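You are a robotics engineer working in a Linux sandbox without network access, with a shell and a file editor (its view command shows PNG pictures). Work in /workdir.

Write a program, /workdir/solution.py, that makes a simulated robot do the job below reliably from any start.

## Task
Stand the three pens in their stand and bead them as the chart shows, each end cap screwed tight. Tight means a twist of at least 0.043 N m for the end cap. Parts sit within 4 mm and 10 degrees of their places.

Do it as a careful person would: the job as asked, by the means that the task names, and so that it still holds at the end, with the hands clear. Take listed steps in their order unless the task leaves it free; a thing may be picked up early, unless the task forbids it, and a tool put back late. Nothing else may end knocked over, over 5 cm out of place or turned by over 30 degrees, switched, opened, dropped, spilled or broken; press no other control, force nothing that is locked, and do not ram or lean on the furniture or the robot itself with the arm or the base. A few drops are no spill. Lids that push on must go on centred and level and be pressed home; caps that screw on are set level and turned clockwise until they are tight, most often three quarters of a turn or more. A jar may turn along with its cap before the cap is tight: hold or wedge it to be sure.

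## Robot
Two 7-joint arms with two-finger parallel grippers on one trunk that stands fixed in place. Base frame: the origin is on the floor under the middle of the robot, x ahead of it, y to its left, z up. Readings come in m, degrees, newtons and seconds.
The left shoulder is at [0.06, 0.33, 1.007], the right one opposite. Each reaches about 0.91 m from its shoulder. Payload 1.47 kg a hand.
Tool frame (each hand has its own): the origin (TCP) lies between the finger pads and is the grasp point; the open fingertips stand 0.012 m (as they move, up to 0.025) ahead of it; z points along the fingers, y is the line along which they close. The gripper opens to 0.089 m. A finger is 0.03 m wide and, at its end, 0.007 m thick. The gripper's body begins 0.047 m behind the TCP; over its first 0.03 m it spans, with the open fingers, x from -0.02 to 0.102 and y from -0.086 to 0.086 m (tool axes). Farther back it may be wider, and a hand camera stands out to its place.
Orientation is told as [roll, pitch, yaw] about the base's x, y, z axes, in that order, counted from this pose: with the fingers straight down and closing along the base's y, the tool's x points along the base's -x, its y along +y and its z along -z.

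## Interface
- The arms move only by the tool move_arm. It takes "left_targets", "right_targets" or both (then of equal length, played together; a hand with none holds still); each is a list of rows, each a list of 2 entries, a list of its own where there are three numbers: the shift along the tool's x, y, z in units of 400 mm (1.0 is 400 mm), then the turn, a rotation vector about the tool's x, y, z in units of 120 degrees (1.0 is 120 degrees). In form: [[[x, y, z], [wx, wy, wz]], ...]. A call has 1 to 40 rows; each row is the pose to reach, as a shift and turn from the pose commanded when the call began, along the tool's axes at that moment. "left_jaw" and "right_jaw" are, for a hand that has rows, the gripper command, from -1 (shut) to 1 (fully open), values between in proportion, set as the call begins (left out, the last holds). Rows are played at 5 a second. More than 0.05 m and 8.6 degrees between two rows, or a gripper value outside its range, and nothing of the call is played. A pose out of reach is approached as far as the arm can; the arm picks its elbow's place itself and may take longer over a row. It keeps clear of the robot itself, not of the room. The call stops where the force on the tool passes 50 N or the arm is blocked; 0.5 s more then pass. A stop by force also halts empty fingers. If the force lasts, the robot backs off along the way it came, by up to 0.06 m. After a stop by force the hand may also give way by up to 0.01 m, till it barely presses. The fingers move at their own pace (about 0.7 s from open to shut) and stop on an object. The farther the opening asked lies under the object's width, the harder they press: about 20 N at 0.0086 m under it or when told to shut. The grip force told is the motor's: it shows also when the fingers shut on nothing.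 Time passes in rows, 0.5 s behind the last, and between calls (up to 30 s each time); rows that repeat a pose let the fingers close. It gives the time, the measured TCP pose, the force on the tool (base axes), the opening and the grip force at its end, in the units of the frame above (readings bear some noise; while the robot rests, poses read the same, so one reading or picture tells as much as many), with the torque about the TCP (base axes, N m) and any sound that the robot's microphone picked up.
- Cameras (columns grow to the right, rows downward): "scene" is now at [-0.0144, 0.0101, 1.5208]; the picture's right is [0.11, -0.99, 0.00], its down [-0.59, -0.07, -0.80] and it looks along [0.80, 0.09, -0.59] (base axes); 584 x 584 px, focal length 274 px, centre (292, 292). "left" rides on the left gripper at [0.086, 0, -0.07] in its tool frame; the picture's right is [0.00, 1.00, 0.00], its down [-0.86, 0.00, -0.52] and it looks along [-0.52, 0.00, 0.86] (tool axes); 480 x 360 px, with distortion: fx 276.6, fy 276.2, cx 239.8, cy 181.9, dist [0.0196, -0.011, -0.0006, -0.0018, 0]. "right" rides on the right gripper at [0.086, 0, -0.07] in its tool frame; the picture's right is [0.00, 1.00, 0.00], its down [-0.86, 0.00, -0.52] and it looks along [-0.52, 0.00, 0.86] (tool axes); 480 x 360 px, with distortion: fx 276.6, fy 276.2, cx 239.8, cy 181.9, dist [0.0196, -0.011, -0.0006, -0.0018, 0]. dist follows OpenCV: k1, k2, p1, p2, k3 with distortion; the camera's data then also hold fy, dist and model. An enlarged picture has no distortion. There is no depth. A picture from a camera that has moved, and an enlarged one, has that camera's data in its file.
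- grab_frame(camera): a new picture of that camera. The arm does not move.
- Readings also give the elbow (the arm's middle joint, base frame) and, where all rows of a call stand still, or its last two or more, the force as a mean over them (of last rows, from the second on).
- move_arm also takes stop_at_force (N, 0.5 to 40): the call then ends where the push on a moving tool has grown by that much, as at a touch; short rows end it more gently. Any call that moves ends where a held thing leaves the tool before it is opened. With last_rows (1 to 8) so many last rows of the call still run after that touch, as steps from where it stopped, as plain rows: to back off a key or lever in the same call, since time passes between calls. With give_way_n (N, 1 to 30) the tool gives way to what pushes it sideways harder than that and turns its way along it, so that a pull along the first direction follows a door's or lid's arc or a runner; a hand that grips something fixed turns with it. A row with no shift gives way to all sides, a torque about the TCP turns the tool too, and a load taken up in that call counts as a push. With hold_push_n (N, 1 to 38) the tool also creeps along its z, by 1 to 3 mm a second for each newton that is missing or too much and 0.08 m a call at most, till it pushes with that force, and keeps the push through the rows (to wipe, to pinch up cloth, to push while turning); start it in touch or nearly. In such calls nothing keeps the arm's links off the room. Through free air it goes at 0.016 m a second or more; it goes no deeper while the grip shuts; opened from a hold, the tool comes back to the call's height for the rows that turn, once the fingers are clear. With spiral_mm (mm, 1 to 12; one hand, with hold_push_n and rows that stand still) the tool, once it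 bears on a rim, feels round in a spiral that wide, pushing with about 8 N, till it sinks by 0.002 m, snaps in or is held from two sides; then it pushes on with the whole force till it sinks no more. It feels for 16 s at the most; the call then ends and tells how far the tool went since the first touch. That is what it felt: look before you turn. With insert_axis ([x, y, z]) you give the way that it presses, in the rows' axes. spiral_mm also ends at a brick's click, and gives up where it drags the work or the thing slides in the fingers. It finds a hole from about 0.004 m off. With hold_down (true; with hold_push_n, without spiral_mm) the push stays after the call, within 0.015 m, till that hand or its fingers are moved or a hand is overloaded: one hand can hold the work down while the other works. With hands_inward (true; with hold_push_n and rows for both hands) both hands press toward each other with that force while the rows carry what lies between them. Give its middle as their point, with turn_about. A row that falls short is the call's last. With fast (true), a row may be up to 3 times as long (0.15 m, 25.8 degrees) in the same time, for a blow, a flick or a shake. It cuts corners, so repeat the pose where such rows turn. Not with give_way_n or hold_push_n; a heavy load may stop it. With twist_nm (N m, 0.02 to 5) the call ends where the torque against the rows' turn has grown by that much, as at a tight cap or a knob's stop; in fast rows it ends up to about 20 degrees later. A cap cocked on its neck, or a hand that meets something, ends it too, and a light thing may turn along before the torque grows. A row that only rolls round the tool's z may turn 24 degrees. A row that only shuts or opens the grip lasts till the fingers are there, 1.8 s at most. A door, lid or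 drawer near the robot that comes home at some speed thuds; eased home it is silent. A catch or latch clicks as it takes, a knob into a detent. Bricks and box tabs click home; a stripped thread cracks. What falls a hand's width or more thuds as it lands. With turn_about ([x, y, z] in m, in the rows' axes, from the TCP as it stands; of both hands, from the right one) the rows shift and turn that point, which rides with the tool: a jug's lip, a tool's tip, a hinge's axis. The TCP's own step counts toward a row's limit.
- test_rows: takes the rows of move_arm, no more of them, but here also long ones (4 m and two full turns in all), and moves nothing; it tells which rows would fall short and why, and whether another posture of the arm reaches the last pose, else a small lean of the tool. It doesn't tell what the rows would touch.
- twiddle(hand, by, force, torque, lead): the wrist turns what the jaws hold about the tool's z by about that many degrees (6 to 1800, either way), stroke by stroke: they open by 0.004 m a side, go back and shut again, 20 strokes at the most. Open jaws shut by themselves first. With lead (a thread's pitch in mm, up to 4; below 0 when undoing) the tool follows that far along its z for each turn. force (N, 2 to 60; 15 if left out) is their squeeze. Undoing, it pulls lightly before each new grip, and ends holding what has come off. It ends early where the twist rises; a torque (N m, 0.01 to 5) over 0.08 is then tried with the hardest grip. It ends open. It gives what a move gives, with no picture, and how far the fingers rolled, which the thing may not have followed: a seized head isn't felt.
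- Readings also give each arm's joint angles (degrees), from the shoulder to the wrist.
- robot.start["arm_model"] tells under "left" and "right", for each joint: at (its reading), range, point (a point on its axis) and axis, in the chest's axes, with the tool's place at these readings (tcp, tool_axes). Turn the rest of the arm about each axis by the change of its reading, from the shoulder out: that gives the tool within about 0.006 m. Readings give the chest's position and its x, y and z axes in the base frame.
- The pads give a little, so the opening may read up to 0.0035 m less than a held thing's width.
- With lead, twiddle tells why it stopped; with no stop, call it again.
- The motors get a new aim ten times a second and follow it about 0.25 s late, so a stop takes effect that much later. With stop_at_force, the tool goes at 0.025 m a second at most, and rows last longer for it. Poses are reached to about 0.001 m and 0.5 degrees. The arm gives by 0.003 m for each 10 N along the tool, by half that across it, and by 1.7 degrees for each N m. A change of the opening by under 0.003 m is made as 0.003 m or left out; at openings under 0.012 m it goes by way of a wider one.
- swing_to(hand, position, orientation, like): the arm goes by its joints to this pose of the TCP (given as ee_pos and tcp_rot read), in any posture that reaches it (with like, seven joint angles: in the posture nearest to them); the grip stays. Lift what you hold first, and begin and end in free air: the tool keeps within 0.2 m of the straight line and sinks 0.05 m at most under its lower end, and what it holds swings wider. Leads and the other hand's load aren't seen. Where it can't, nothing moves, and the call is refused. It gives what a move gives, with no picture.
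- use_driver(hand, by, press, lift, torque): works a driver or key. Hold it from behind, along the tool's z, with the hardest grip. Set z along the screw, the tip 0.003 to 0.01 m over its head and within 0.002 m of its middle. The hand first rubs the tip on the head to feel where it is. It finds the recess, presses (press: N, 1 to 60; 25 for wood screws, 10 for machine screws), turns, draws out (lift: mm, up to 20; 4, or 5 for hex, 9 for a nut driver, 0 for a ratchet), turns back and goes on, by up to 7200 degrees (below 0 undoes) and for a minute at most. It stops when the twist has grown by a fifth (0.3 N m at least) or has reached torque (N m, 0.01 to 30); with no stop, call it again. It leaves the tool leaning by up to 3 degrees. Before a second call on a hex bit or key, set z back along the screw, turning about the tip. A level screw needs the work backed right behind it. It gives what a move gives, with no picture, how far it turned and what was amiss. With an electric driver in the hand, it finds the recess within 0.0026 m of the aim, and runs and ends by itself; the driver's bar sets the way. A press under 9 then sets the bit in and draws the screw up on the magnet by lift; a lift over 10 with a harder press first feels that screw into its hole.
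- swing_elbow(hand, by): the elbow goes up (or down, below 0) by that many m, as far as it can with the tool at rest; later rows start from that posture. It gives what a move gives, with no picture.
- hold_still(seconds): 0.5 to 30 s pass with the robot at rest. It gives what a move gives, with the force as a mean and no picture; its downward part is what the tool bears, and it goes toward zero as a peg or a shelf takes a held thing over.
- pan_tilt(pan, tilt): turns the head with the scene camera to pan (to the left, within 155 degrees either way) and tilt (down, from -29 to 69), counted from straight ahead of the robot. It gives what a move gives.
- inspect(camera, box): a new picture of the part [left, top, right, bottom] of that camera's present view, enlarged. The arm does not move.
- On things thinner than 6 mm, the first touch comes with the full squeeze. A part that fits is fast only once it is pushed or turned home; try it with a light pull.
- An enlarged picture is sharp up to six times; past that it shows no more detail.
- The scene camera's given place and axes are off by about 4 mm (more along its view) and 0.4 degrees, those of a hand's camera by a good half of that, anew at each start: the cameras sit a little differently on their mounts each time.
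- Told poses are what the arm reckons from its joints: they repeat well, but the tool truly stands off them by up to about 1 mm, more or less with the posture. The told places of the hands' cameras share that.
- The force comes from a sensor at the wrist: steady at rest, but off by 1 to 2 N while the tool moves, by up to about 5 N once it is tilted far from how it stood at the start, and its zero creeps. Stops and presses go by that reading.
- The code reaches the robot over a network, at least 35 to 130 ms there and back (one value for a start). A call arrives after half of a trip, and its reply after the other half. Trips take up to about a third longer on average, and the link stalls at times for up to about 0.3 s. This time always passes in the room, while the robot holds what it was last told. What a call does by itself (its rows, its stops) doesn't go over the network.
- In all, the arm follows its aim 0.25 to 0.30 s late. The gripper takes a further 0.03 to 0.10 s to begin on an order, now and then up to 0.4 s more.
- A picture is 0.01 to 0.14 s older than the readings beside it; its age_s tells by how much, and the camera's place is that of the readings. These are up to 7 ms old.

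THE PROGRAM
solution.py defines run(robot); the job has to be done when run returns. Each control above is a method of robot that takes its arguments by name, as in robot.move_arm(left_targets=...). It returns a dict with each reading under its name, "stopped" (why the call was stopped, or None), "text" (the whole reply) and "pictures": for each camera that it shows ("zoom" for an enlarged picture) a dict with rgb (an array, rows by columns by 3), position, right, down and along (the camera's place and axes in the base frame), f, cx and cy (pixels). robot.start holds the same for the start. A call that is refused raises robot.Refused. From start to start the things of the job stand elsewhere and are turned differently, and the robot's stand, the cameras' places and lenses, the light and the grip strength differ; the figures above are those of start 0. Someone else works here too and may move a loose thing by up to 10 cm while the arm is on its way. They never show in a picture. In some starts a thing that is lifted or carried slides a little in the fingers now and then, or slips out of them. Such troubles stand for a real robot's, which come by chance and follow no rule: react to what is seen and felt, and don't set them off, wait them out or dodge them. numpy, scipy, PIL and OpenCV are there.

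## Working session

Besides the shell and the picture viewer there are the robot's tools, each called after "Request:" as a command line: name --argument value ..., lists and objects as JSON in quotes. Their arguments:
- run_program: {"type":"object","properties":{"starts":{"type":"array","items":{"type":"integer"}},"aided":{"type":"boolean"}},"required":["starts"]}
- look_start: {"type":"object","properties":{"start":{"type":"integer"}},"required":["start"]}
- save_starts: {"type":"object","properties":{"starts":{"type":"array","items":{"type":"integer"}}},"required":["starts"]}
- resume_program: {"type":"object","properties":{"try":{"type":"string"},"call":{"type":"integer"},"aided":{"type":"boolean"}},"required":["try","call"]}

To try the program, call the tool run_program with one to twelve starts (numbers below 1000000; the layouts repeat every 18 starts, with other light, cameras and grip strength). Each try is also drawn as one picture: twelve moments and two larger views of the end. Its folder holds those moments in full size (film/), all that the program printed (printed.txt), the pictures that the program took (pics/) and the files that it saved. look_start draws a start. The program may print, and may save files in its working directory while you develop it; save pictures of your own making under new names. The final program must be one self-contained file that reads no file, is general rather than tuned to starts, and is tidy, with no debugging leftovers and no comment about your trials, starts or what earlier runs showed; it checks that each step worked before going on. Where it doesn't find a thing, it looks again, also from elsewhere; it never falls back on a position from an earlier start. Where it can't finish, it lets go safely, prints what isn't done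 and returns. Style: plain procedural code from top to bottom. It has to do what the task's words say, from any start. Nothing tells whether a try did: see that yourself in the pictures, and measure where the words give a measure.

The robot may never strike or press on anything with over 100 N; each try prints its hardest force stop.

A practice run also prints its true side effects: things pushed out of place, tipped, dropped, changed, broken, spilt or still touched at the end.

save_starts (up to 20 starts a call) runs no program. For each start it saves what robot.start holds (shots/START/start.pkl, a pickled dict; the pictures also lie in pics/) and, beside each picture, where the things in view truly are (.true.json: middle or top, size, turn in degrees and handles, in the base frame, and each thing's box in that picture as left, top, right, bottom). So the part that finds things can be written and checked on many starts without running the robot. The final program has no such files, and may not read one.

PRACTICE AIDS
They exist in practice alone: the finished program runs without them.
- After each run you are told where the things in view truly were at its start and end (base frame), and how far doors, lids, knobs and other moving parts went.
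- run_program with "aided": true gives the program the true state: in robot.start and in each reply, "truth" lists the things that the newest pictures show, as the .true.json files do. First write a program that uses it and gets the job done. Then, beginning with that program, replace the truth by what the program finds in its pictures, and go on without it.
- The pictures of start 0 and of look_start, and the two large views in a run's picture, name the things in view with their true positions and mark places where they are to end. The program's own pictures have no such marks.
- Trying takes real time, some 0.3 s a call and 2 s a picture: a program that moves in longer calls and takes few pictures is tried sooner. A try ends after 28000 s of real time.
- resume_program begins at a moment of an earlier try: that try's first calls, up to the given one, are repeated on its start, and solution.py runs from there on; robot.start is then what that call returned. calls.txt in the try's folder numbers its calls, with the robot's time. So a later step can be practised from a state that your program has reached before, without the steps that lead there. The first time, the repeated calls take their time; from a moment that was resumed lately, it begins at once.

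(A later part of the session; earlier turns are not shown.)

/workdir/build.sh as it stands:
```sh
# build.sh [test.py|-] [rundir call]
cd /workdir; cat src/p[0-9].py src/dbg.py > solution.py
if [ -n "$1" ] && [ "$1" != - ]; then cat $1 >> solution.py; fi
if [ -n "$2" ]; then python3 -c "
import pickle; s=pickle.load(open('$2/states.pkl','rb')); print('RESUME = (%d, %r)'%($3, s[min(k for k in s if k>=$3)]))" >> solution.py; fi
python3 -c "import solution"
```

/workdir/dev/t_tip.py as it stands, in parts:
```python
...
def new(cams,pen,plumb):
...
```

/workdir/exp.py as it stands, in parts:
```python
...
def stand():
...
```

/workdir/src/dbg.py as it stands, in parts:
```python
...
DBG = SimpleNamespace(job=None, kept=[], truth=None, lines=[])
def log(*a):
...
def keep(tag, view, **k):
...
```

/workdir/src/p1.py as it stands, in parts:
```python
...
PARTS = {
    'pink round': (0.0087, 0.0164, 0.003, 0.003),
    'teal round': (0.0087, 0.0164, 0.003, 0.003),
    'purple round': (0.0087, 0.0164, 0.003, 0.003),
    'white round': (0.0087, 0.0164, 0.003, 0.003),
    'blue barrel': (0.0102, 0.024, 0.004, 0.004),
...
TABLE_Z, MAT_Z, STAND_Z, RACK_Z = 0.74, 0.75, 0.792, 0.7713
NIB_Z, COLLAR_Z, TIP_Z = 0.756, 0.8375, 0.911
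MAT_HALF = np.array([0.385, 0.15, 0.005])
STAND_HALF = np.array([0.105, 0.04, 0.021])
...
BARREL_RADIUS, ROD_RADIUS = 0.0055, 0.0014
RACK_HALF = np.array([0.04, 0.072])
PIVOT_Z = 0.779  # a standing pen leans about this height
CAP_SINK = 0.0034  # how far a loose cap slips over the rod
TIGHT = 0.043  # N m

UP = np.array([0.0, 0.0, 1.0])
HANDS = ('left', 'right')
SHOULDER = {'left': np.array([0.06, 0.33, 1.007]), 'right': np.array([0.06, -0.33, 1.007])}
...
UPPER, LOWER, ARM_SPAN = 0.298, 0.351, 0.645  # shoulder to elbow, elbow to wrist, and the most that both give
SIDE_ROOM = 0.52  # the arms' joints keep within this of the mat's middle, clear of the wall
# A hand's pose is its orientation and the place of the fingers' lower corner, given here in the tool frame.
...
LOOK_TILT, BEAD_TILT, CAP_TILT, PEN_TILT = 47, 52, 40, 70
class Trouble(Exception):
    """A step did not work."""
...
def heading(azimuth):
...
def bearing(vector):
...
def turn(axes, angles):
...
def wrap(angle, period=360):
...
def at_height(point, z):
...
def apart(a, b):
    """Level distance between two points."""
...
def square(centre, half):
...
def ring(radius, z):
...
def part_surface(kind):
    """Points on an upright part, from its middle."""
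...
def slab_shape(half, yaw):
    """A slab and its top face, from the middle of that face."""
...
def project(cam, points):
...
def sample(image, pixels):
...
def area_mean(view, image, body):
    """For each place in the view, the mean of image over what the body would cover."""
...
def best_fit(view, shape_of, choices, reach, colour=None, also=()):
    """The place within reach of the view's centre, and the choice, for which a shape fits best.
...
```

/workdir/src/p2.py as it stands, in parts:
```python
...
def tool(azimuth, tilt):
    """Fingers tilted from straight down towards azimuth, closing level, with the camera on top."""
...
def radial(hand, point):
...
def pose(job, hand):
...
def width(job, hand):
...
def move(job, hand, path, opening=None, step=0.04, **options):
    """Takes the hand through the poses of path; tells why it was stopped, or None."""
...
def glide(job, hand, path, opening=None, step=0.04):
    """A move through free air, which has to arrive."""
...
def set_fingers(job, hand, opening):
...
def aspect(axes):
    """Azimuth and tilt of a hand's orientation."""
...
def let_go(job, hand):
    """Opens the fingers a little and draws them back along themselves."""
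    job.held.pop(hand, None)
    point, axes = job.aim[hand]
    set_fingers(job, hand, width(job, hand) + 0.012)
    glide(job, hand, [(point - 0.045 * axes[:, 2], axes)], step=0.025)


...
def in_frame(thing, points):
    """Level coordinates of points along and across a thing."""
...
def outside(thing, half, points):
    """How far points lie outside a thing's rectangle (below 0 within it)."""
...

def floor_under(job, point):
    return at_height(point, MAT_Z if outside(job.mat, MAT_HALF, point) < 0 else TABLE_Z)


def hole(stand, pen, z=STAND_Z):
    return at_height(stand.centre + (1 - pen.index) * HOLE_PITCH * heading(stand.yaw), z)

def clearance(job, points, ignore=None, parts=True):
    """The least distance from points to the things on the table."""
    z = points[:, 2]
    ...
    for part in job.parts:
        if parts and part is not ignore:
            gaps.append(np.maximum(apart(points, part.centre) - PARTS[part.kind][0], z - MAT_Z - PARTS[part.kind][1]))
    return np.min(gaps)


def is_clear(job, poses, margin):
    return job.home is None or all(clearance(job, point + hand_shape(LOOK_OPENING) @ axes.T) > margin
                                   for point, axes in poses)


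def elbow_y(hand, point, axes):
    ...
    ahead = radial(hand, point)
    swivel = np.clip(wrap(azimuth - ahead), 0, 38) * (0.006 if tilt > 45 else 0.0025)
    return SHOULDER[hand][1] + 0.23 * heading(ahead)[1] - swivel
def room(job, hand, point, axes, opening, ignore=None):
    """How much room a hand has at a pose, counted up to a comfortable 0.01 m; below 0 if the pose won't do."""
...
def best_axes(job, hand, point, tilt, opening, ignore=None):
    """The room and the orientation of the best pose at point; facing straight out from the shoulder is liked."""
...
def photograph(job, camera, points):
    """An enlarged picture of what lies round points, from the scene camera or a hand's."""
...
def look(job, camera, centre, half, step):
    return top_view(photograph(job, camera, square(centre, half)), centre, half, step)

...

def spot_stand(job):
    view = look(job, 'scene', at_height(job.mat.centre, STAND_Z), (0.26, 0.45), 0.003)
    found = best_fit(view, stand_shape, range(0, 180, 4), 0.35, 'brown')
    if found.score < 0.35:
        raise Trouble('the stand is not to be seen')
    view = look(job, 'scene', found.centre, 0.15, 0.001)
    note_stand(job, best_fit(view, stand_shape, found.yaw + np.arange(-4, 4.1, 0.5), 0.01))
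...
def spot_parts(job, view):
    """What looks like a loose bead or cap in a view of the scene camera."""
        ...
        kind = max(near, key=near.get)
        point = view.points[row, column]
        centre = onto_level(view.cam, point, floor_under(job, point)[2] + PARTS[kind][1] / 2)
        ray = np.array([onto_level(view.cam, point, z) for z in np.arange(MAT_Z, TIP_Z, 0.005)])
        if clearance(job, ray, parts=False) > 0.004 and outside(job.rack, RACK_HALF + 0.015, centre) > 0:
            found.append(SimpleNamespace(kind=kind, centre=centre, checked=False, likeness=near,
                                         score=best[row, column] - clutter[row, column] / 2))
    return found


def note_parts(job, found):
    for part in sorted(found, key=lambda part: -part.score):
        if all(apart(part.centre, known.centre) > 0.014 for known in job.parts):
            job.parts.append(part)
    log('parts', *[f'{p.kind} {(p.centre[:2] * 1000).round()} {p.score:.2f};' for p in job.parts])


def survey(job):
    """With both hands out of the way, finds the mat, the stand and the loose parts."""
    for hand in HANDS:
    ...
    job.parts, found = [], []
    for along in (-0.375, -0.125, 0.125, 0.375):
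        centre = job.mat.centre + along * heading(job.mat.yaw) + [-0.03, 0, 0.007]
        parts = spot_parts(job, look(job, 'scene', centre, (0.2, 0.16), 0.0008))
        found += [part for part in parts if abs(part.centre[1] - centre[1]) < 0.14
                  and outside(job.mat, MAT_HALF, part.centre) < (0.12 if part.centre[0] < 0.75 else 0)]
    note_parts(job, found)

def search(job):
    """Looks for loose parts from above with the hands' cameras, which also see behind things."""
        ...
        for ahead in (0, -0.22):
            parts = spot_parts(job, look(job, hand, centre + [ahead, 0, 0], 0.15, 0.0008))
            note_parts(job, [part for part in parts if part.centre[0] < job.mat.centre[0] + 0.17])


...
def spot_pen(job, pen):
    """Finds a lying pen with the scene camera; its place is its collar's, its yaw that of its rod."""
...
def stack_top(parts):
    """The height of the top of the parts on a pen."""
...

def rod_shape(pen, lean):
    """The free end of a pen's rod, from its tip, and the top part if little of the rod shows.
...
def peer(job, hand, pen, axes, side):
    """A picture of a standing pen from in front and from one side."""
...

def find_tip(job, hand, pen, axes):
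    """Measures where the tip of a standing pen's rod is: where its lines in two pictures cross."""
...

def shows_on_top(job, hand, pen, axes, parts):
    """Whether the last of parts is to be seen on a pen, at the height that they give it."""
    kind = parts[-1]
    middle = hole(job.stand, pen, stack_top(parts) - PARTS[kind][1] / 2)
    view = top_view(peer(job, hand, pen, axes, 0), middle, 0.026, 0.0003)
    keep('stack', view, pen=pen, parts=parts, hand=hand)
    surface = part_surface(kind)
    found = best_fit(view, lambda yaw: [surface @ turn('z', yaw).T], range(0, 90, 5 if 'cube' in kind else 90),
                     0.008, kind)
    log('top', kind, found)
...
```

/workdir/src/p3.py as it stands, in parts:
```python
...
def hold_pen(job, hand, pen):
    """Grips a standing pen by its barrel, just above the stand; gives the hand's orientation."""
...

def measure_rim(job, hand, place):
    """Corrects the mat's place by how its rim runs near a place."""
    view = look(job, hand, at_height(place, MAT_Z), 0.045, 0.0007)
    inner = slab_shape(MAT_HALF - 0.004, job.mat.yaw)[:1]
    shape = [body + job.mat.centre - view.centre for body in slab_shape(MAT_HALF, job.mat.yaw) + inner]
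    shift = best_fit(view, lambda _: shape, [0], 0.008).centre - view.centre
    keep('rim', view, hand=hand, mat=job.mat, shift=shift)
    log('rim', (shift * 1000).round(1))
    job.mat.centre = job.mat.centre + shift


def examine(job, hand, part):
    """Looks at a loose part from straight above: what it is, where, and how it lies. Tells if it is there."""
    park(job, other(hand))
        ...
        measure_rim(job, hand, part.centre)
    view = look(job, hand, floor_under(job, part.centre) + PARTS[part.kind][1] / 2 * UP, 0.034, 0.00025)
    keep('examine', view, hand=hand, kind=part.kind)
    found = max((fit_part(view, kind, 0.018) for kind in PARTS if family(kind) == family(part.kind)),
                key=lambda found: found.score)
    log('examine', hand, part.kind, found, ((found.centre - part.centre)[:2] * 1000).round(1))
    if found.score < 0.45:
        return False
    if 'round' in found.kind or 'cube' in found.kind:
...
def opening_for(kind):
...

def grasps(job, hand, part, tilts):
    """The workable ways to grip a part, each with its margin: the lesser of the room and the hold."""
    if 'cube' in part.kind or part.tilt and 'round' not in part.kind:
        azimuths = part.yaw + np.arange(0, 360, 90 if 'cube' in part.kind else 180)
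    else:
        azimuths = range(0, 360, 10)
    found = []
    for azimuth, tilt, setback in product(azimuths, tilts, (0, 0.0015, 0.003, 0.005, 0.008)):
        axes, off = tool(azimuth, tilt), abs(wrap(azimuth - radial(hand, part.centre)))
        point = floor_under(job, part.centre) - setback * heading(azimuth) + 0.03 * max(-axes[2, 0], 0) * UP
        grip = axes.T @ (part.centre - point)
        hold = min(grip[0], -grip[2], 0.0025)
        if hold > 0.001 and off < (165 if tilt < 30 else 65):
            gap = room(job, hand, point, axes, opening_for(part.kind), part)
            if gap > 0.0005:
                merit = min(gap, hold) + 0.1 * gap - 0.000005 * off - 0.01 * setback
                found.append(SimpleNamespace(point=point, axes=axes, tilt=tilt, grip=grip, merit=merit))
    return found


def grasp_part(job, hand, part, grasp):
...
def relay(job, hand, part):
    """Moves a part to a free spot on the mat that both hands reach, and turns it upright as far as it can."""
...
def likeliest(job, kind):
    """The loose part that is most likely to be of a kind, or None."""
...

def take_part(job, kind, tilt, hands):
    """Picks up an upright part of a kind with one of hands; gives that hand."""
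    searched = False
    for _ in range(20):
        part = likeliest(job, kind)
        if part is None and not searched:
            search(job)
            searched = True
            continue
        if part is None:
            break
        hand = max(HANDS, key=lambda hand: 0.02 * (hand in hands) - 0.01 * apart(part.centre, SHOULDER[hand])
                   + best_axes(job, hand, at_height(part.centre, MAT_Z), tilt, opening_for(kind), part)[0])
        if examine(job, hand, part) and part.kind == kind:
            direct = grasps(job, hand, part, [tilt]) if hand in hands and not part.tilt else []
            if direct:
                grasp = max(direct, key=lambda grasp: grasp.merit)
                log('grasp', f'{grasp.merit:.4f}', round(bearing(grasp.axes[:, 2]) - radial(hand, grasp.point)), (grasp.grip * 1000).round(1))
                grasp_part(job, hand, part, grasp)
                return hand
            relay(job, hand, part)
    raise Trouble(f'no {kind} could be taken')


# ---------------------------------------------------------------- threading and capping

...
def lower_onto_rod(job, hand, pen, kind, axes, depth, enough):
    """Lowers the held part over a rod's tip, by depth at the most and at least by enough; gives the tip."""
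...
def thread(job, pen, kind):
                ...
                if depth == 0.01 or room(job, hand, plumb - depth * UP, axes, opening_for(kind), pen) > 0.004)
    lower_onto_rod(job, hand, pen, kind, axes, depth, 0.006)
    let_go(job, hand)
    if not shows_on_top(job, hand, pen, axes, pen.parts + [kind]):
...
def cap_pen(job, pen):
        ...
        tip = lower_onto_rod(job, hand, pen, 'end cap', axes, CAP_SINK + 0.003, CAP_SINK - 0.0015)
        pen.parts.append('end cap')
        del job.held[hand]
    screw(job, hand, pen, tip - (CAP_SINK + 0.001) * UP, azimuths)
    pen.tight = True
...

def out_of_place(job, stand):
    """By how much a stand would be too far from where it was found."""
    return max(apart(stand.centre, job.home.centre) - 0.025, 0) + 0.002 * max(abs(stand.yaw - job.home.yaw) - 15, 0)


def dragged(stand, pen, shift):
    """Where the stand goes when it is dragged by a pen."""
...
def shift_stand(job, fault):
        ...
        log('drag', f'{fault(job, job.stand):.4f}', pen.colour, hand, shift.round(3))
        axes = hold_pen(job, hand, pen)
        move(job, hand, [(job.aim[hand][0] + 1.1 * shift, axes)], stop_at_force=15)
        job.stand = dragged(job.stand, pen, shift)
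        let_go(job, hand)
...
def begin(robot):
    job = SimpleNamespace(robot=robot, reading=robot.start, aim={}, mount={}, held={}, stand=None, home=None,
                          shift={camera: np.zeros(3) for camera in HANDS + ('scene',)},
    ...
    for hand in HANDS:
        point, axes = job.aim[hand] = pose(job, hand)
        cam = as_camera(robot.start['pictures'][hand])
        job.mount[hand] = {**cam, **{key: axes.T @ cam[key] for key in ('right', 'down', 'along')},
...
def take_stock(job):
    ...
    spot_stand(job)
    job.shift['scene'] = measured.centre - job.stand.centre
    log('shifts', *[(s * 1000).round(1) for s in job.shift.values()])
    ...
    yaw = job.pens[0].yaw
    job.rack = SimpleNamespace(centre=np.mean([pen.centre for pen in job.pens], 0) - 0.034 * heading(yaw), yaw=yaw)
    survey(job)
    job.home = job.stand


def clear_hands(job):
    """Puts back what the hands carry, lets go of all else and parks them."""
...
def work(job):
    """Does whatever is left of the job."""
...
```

```bash
cd /workdir; cp -r src src_030; cat > /tmp/ed.py <<'E'
import re,sys
def sub(f,a,b,n=1):
    s=open('/workdir/src/'+f).read()
    assert s.count(a)>=1, (f,a[:60])
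    assert n==0 or s.count(a)==n, (f,a[:60],s.count(a))
    open('/workdir/src/'+f,'w').write(s.replace(a,b))
def func(f,name,new):
    s=open('/workdir/src/'+f).read()
    m=re.search(r'^def '+name+r'\(.*?(?=^\n\n(?:def|#|@|[A-Z])|\Z)',s,re.S|re.M)
    assert m,(f,name)
    end=m.end()
    if not new.strip(): end+=2
    open('/workdir/src/'+f,'w').write(s[:m.start()]+(new.strip('\n')+'\n' if new.strip() else '')+s[end:])
E
cp /tmp/ed.py dev/ed.py; cat > /tmp/e1.py <<'E'
exec(open('/workdir/dev/ed.py').read())
sub('p1.py',"SIDE_ROOM = 0.52","SIDE_ROOM = 0.47")
sub('p2.py',"(0.006 if tilt","(0.007 if tilt")
sub('p1.py',"TIGHT = 0.043  # N m","CAP_TURNS = 4 * 360  # from loose to seated\nTIGHT = 0.043  # N m")
func('p1.py','top_view','''
def top_view(cam, centre, half, step, crisp=False):
    """The picture redrawn on a level rectangle; edges holds a tensor in which clear edges count alike.

    With crisp, faint sharp edges count for more and the soft edges of shadows for less.
    """
    x, y = (np.arange(-cells, cells + 1) * step for cells in np.round(np.resize(half, 2) / step))
    points = centre + np.stack(np.broadcast_arrays(x[:, None], y, 0.0), -1)
    pixels = project(cam, points)
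    seen = np.abs(2 * pixels / cam['rgb'].shape[1::-1] - 1).max(2) < 0.99
    rgb = sample(cam['rgb'], pixels)
    fine, coarse = (cv2.GaussianBlur(np.log(rgb + 15), (0, 0), blur) for blur in (1.2, 2.5))
    dx, dy = np.gradient(fine - crisp * coarse, axis=(0, 1))
    tensor = np.stack([(dx * dx).sum(2), (dx * dy).sum(2), (dy * dy).sum(2)])
    strength = np.sqrt(tensor[0] + tensor[2])
    edges = tensor * seen / (strength * (strength + (0.01 if crisp else 0.05)) + 1e-9)
    return SimpleNamespace(cam=cam, centre=centre, step=step, points=points, rgb=rgb, edges=edges)
''')
func('p1.py','onto_level','''
def onto_level(origin, points, z):
    """Where the rays from origin through points meet the height z."""
    rays = points - origin
    return origin + rays * (z - origin[2]) / rays[..., 2:]
''')
for f in ('p1.py','p2.py','p3.py'): sub(f,"onto_level(view.cam, ","onto_level(view.cam['position'], ",0)
func('p2.py','look','''
def look(job, camera, centre, half, step, crisp=False):
    return top_view(photograph(job, camera, square(centre, half)), centre, half, step, crisp)
''')
sub('p2.py',"    point, axes = job.aim[hand]\n    set_fingers(job, hand, width","    point, axes = job.aim[hand] = pose(job, hand)\n    set_fingers(job, hand, width")
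func('p2.py','floor_under','''
def floor_under(job, point):
    if outside(job.stand, STAND_HALF, point) < 0:
        return at_height(point, STAND_Z)
    return at_height(point, MAT_Z if outside(job.mat, MAT_HALF, point) < 0 else TABLE_Z)
''')
sub('p2.py',"""            gaps.append(np.maximum(apart(points, part.centre) - PARTS[part.kind][0], z - MAT_Z - PARTS[part.kind][1]))""",
"""            radius, height = PARTS[part.kind][:2]
            gaps.append(np.maximum(apart(points, part.centre) - radius, z - part.centre[2] - max(radius, height / 2)))""")
sub('p2.py',"job.home is None or all(","job.rack is None or all(")
sub('p2.py',"""        point = view.points[row, column]
        centre = onto_level(view.cam['position'], point, floor_under(job, point)[2] + PARTS[kind][1] / 2)
        ray = np.array([onto_level(view.cam['position'], point, z) for z in np.arange(MAT_Z, TIP_Z, 0.005)])
        if clearance(job, ray, parts=False) > 0.004 and outside(job.rack, RACK_HALF + 0.015, centre) > 0:
            found.append(SimpleNamespace(kind=kind, centre=centre, checked=False, likeness=near,
                                         score=best[row, column] - clutter[row, column] / 2))
""","""        ray = np.array([onto_level(view.cam['position'], view.points[row, column], z + PARTS[kind][1] / 2)
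                        for z in np.arange(TIP_Z, TABLE_Z, -0.001)])
        ray = ray[ray[:, 2] - PARTS[kind][1] / 2 > [floor_under(job, point)[2] for point in ray]]
        centre = ray[-1]
        if clearance(job, ray, parts=False) > 0.003 and outside(job.rack, RACK_HALF + 0.015, centre) > 0 \\
                and min(apart(centre, hole(job.stand, pen)) for pen in job.pens) > 0.012:
            score = best[row, column] - clutter[row, column] / 2
            found.append(SimpleNamespace(kind=kind, centre=centre, checked=False, likeness=near, score=score))
""")
func('p2.py','note_parts','''
def note_parts(job, found):
    for part in sorted(found, key=lambda part: -part.score):
        along, ahead = in_frame(job.mat, part.centre) * [1, -1]
        on_table = abs(along) < 0.59 and -0.24 < ahead < 0.16
        if on_table and all(apart(part.centre, known.centre) > 0.014 for known in job.parts):
            job.parts.append(part)
    log('parts', *[f'{p.kind} {(p.centre * 1000).round()} {p.score:.2f};' for p in job.parts])
''')
sub('p2.py',"""    for along in (-0.375, -0.125, 0.125, 0.375):""","""    for along in (-0.48, -0.24, 0, 0.24, 0.48):""")
sub('p2.py',"""        found += [part for part in parts if abs(part.centre[1] - centre[1]) < 0.14
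                  and outside(job.mat, MAT_HALF, part.centre) < (0.12 if part.centre[0] < 0.75 else 0)]
""","""        found += [part for part in parts if abs(part.centre[1] - centre[1]) < 0.14]
""")
sub('p2.py',"""            parts = spot_parts(job, look(job, hand, centre + [ahead, 0, 0], 0.15, 0.0008))
            note_parts(job, [part for part in parts if part.centre[0] < job.mat.centre[0] + 0.17])
""","""            note_parts(job, spot_parts(job, look(job, hand, centre + [ahead, 0, 0], (0.15, 0.2), 0.0008)))
""")
func('p2.py','rod_shape','')
func('p2.py','find_tip','''
def find_top(job, pen, parts, cams):
    """Fits the last of parts on a pen, at the height that they give it."""
    kind = parts[-1]
    middle = hole(job.stand, pen, stack_top(parts) - PARTS[kind][1] / 2)
    first, *also = (top_view(cam, middle, 0.03, 0.0003) for cam in cams)
    surface = part_surface(kind)
    yaws = range(0, 90, 5 if 'cube' in kind else 90)
    return best_fit(first, lambda yaw: [surface @ turn('z', yaw).T], yaws, 0.01, kind, also)


def find_glint(cams, guess, reach):
    """The score and the place of the bright end face of a rod that all pictures show near a guess."""
    options = []
    for rise in np.arange(-0.005, 0.0051, 0.0005):
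        score = 0
        for cam in cams:
            view = top_view(cam, guess + rise * UP, reach + 0.003, 0.00015)
            light = np.log(view.rgb[..., 2] + 15)
            face, end = (area_mean(view, light, ring(share * ROD_RADIUS, 0)) for share in (0.57, 1))
            score += np.sqrt(np.maximum(face - end, 0)) * (apart(view.points, guess) < reach) / len(cams)
        options.append((score.max(), view.points.reshape(-1, 3)[score.argmax()]))
    return max(options, key=lambda option: option[0])


def find_tip(job, hand, pen, axes):
    """Measures where the tip of a standing pen's rod is, from two sides."""
    cams = [peer(job, hand, pen, axes, side) for side in (1, -1)]
    guess, reach = hole(job.stand, pen, TIP_Z), 0.01
    for cam in cams:
        keep('tip', cam, pen=pen, plumb=guess, hand=hand)
    if pen.parts:
        top = find_top(job, pen, pen.parts, cams)
        log('under', top)
        if top.score < 0.33:
            raise Trouble(f'the {pen.parts[-1]} on the {pen.colour} pen is not where it was')
        guess, reach = onto_level(hole(job.stand, pen, PIVOT_Z), top.centre, TIP_Z), 0.005
    if 'end cap' in pen.parts:
        return guess
    score, tip = find_glint(cams, guess, reach)
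    log('tip', pen.colour, len(pen.parts), ((tip - hole(job.stand, pen, TIP_Z)) * 1000).round(1), f'{score:.2f} off {apart(tip, guess) * 1000:.1f}')
    if score < 0.3:
        raise Trouble(f'the tip of the {pen.colour} pen is not where it was')
    # The height is both measured and known; the middle between the two is surest.
    between = (cams[0]['position'] + cams[1]['position']) / 2
    return at_height(onto_level(between, tip, (tip[2] + TIP_Z) / 2), TIP_Z)
''')
func('p2.py','shows_on_top','''
def shows_on_top(job, hand, pen, axes, parts):
    """Whether the last of parts is to be seen on a pen, at the height that they give it."""
    cam = peer(job, hand, pen, axes, 0)
    keep('stack', cam, pen=pen, parts=parts, hand=hand, plumb=hole(job.stand, pen, TIP_Z))
    found = find_top(job, pen, parts, [cam])
    log('top', parts[-1], found)
    return found.score > 0.4
''')
func('p3.py','measure_rim','''
def measure_rim(job, hand, place):
    """Corrects the mat's place by how its rim runs near a place."""
    view = look(job, hand, at_height(place, MAT_Z), 0.045, 0.0007)
    inner = slab_shape(MAT_HALF - 0.004, job.mat.yaw)[:1]
    shape = [body + job.mat.centre - view.centre for body in slab_shape(MAT_HALF, job.mat.yaw) + inner]
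    shift = best_fit(view, lambda _: shape, [0], 0.014).centre - view.centre
    near = np.abs(in_frame(job.mat, place)) > MAT_HALF[:2] - 0.035
    sides = turn('z', job.mat.yaw)[:, :2][:, near]
    keep('rim', view, hand=hand, mat=job.mat, shift=shift)
    log('rim', (shift * 1000).round(1), near)
    job.mat.centre = job.mat.centre + sides @ (shift @ sides)
''')
sub('p3.py',"0.034, 0.00025)\n    keep('examine'","0.034, 0.00025, crisp=True)\n    keep('examine'")
sub('p3.py',"""    log('examine', hand, part.kind, found, ((found.centre - part.centre)[:2] * 1000).round(1))
    if found.score < 0.45:
""","""    mottle = np.log(view.rgb.max(2) + 15)[apart(view.points, found.centre) < 0.0045].std()
    log('examine', hand, part.kind, found, ((found.centre - part.centre)[:2] * 1000).round(1), f'{mottle:.2f}')
    if found.score < (0.33 if mottle > 0.15 else 0.62):
""")
func('p3.py','grasps','''
def grasps(job, hand, part, tilts):
    """The workable ways to grip a part, each with its merit: mainly the lesser of the room and the hold."""
    if 'cube' in part.kind or part.tilt and 'round' not in part.kind:
        azimuths = part.yaw + np.arange(0, 360, 90 if 'cube' in part.kind else 180)
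    else:
        azimuths = range(0, 360, 10)
    floor, found = floor_under(job, part.centre), []
    for azimuth, tilt, setback, rise in product(azimuths, tilts, (0, 0.0015, 0.003, 0.005, 0.008, 0.027), (0, 0.0025)):
        axes, off = tool(azimuth, tilt), abs(wrap(azimuth - radial(hand, part.centre)))
        point = floor - setback * heading(azimuth) + (rise + 0.03 * max(-axes[2, 0], 0)) * UP
        grip = axes.T @ (part.centre - point)
        hold = min(grip[0], 0.03 - grip[0], -grip[2], 0.0025)
        if hold > 0.001 and off < (165 if tilt < 30 else 65):
            gap = room(job, hand, point, axes, opening_for(part.kind), part)
            if gap > 0.0005:
                merit = min(gap, hold) + 0.1 * gap - 0.000005 * off - 0.01 * setback - 0.2 * rise
                found.append(SimpleNamespace(point=point, axes=axes, tilt=tilt, grip=grip, merit=merit))
    return found
''')
func('p3.py','take_part','''
def take_part(job, kind, tilt, hands):
    """Picks up an upright part of a kind with one of hands; gives that hand."""
    searched, relays = False, 0
    while relays < 8:
        if not likeliest(job, kind) and not searched:
            search(job)
            searched = True
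        part = likeliest(job, kind)
        if part is None:
            raise Trouble(f'no {kind} is to be found')
        floor = floor_under(job, part.centre) + 0.002 * UP
        hand = max(HANDS, key=lambda hand: 0.02 * (hand in hands) - 0.01 * apart(floor, SHOULDER[hand])
                   + best_axes(job, hand, floor, tilt, opening_for(kind), part)[0])
        if examine(job, hand, part) and part.kind == kind:
            direct = grasps(job, hand, part, [tilt]) if hand in hands and not part.tilt else []
            if direct:
                grasp = max(direct, key=lambda grasp: grasp.merit)
                log('grasp', f'{grasp.merit:.4f}', round(bearing(grasp.axes[:, 2]) - radial(hand, grasp.point)), (grasp.grip * 1000).round(1))
                grasp_part(job, hand, part, grasp)
                return hand
            relay(job, hand, part)
            relays += 1
    raise Trouble(f'the {kind} could not be set upright')
''')
func('p3.py','screw','''
def stroke(job, hand, pen, centre, azimuths, twist):
    """Grips a cap anew and turns it clockwise, till the twist is reached; gives the share of the way it went."""
    start, end = (centre, tool(max(azimuths), CAP_TILT)), (centre, tool(min(azimuths), CAP_TILT))
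    glide(job, hand, [job.aim[hand], start], opening_for('end cap'))
    job.aim[hand] = pose(job, hand)
    move(job, hand, [start, start], 0)
    if not 0.009 < width(job, hand) < 0.015:
        pen.parts.pop()
        raise Trouble(f'the end cap came off the {pen.colour} pen')
    move(job, hand, [end], twist_nm=twist)
    turned = wrap(max(azimuths) - aspect(pose(job, hand)[1])[0])
    pen.turned += turned
    DBG.strokes.append(round(turned))
    return turned / np.ptp(azimuths)


def screw(job, hand, pen, centre, azimuths):
    """Runs a cap down its thread, then tightens it till more than the asked twist hardly turns it."""
    DBG.strokes = []
    for _ in range(int(2 * CAP_TURNS / np.ptp(azimuths))):
        if pen.turned < CAP_TURNS:
            stroke(job, hand, pen, centre, azimuths, 2 * TIGHT)
    for _ in range(5):
        DBG.strokes.append('|')
        for _ in range(3):
            stroke(job, hand, pen, centre, azimuths, 2 * TIGHT)
        if np.median([stroke(job, hand, pen, centre, azimuths, 1.25 * TIGHT) for _ in range(5)]) < 0.45:
            log('screwed', round(pen.turned), DBG.strokes, job.reading[hand + '_grip_force'])
            return
    log('screwed NOT', round(pen.turned), DBG.strokes, job.reading[hand + '_grip_force'])
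    raise Trouble(f'the end cap of the {pen.colour} pen does not get tight')
''')
sub('p3.py',"        pen.parts.append('end cap')\n","        pen.parts.append('end cap')\n        pen.turned = 0\n")
sub('p3.py',"    lower_onto_rod(job, hand, pen, kind, axes, depth, 0.006)\n","    tip = lower_onto_rod(job, hand, pen, kind, axes, depth, 0.006)\n    keep('threaded', photograph(job, hand, square(tip, 0.015)), pen=pen, hand=hand, tip=tip, kind=kind)\n")
func('p3.py','out_of_place','''
def out_of_place(job, stand):
    """By how much a stand would be too far from where it stood before it was dragged."""
    home = job.home or stand
    return max(apart(stand.centre, home.centre) - 0.025, 0) + 0.002 * max(abs(stand.yaw - home.yaw) - 15, 0)
''')
sub('p3.py',"        axes = hold_pen(job, hand, pen)\n        move(job","        axes = hold_pen(job, hand, pen)\n        job.home = job.home or job.stand\n        move(job")
sub('p3.py',"stand=None, home=None,","stand=None, home=None, rack=None,")
sub('p3.py',"""    job.rack = SimpleNamespace(centre=np.mean([pen.centre for pen in job.pens], 0) - 0.034 * heading(yaw), yaw=yaw)
    survey(job)
    job.home = job.stand
""","""    job.rack = SimpleNamespace(centre=np.mean([pen.centre for pen in job.pens], 0) - 0.034 * heading(yaw), yaw=yaw)
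""")
sub('p3.py',"aim={}, mount={}, held={},","aim={}, mount={}, held={}, parts=[],")
func('p3.py','main','''
def progress(job):
    return sum(pen.standing + len(pen.parts) + pen.tight for pen in job.pens)


def main(job):
    setbacks = []
    while len(setbacks) < 15 and setbacks.count(progress(job)) < 4:
        try:
            if setbacks:
                clear_hands(job)
            if job.rack is None:
                take_stock(job)
            survey(job)
            return work(job)
        except (Trouble, job.robot.Refused) as trouble:
            print(f"{job.reading['clock']:.0f} s:", trouble)
            log('TROUBLE', trouble)
            setbacks.append(progress(job))
''')
sub('p2.py',"""    spot_stand(job)
    job.parts, found = [], []
""","""    spot_stand(job)
    for pen in job.pens:
        if not pen.standing:
            spot_pen(job, pen)
    job.parts, found = [], []
""")
sub('p2.py','finds the mat, the stand and the loose parts."""','finds the mat, the stand, the lying pens and the loose parts."""')
E
python3 /tmp/e1.py && sh build.sh && grep -n "job.home\|\.seen" src/p*.py
```

```text
src/p3.py:400:    home = job.home or stand
src/p3.py:440:        job.home = job.home or job.stand
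```

```bash
cd /workdir; cat > /tmp/e2.py <<'E'
exec(open('/workdir/dev/ed.py').read())
sub('p2.py',"""np.arange(TIP_Z, TABLE_Z, -0.001)])
        ray = ray[ray[:, 2] - PARTS[kind][1] / 2 > [floor_under(job, point)[2] for point in ray]]
""","""np.arange(TIP_Z, TABLE_Z - 0.002, -0.001)])
        ray = ray[:np.argmin([point[2] - PARTS[kind][1] / 2 > floor_under(job, point)[2] for point in ray])]
""")
sub('p2.py',"-0.24 < ahead","-0.23 < ahead")
sub('p2.py',"if parts and part is not ignore:","if parts and part is not ignore and (part.checked or part.score > 0.35):")
sub('p3.py',"job.shift['scene'] = measured.centre","job.shift['scene'] += measured.centre")
sub('dbg.py',"""            print("done\"""","""            print("done\"""",0) if 0 else None
E
python3 /tmp/e2.py && sh build.sh
```

```text
(no output)
```

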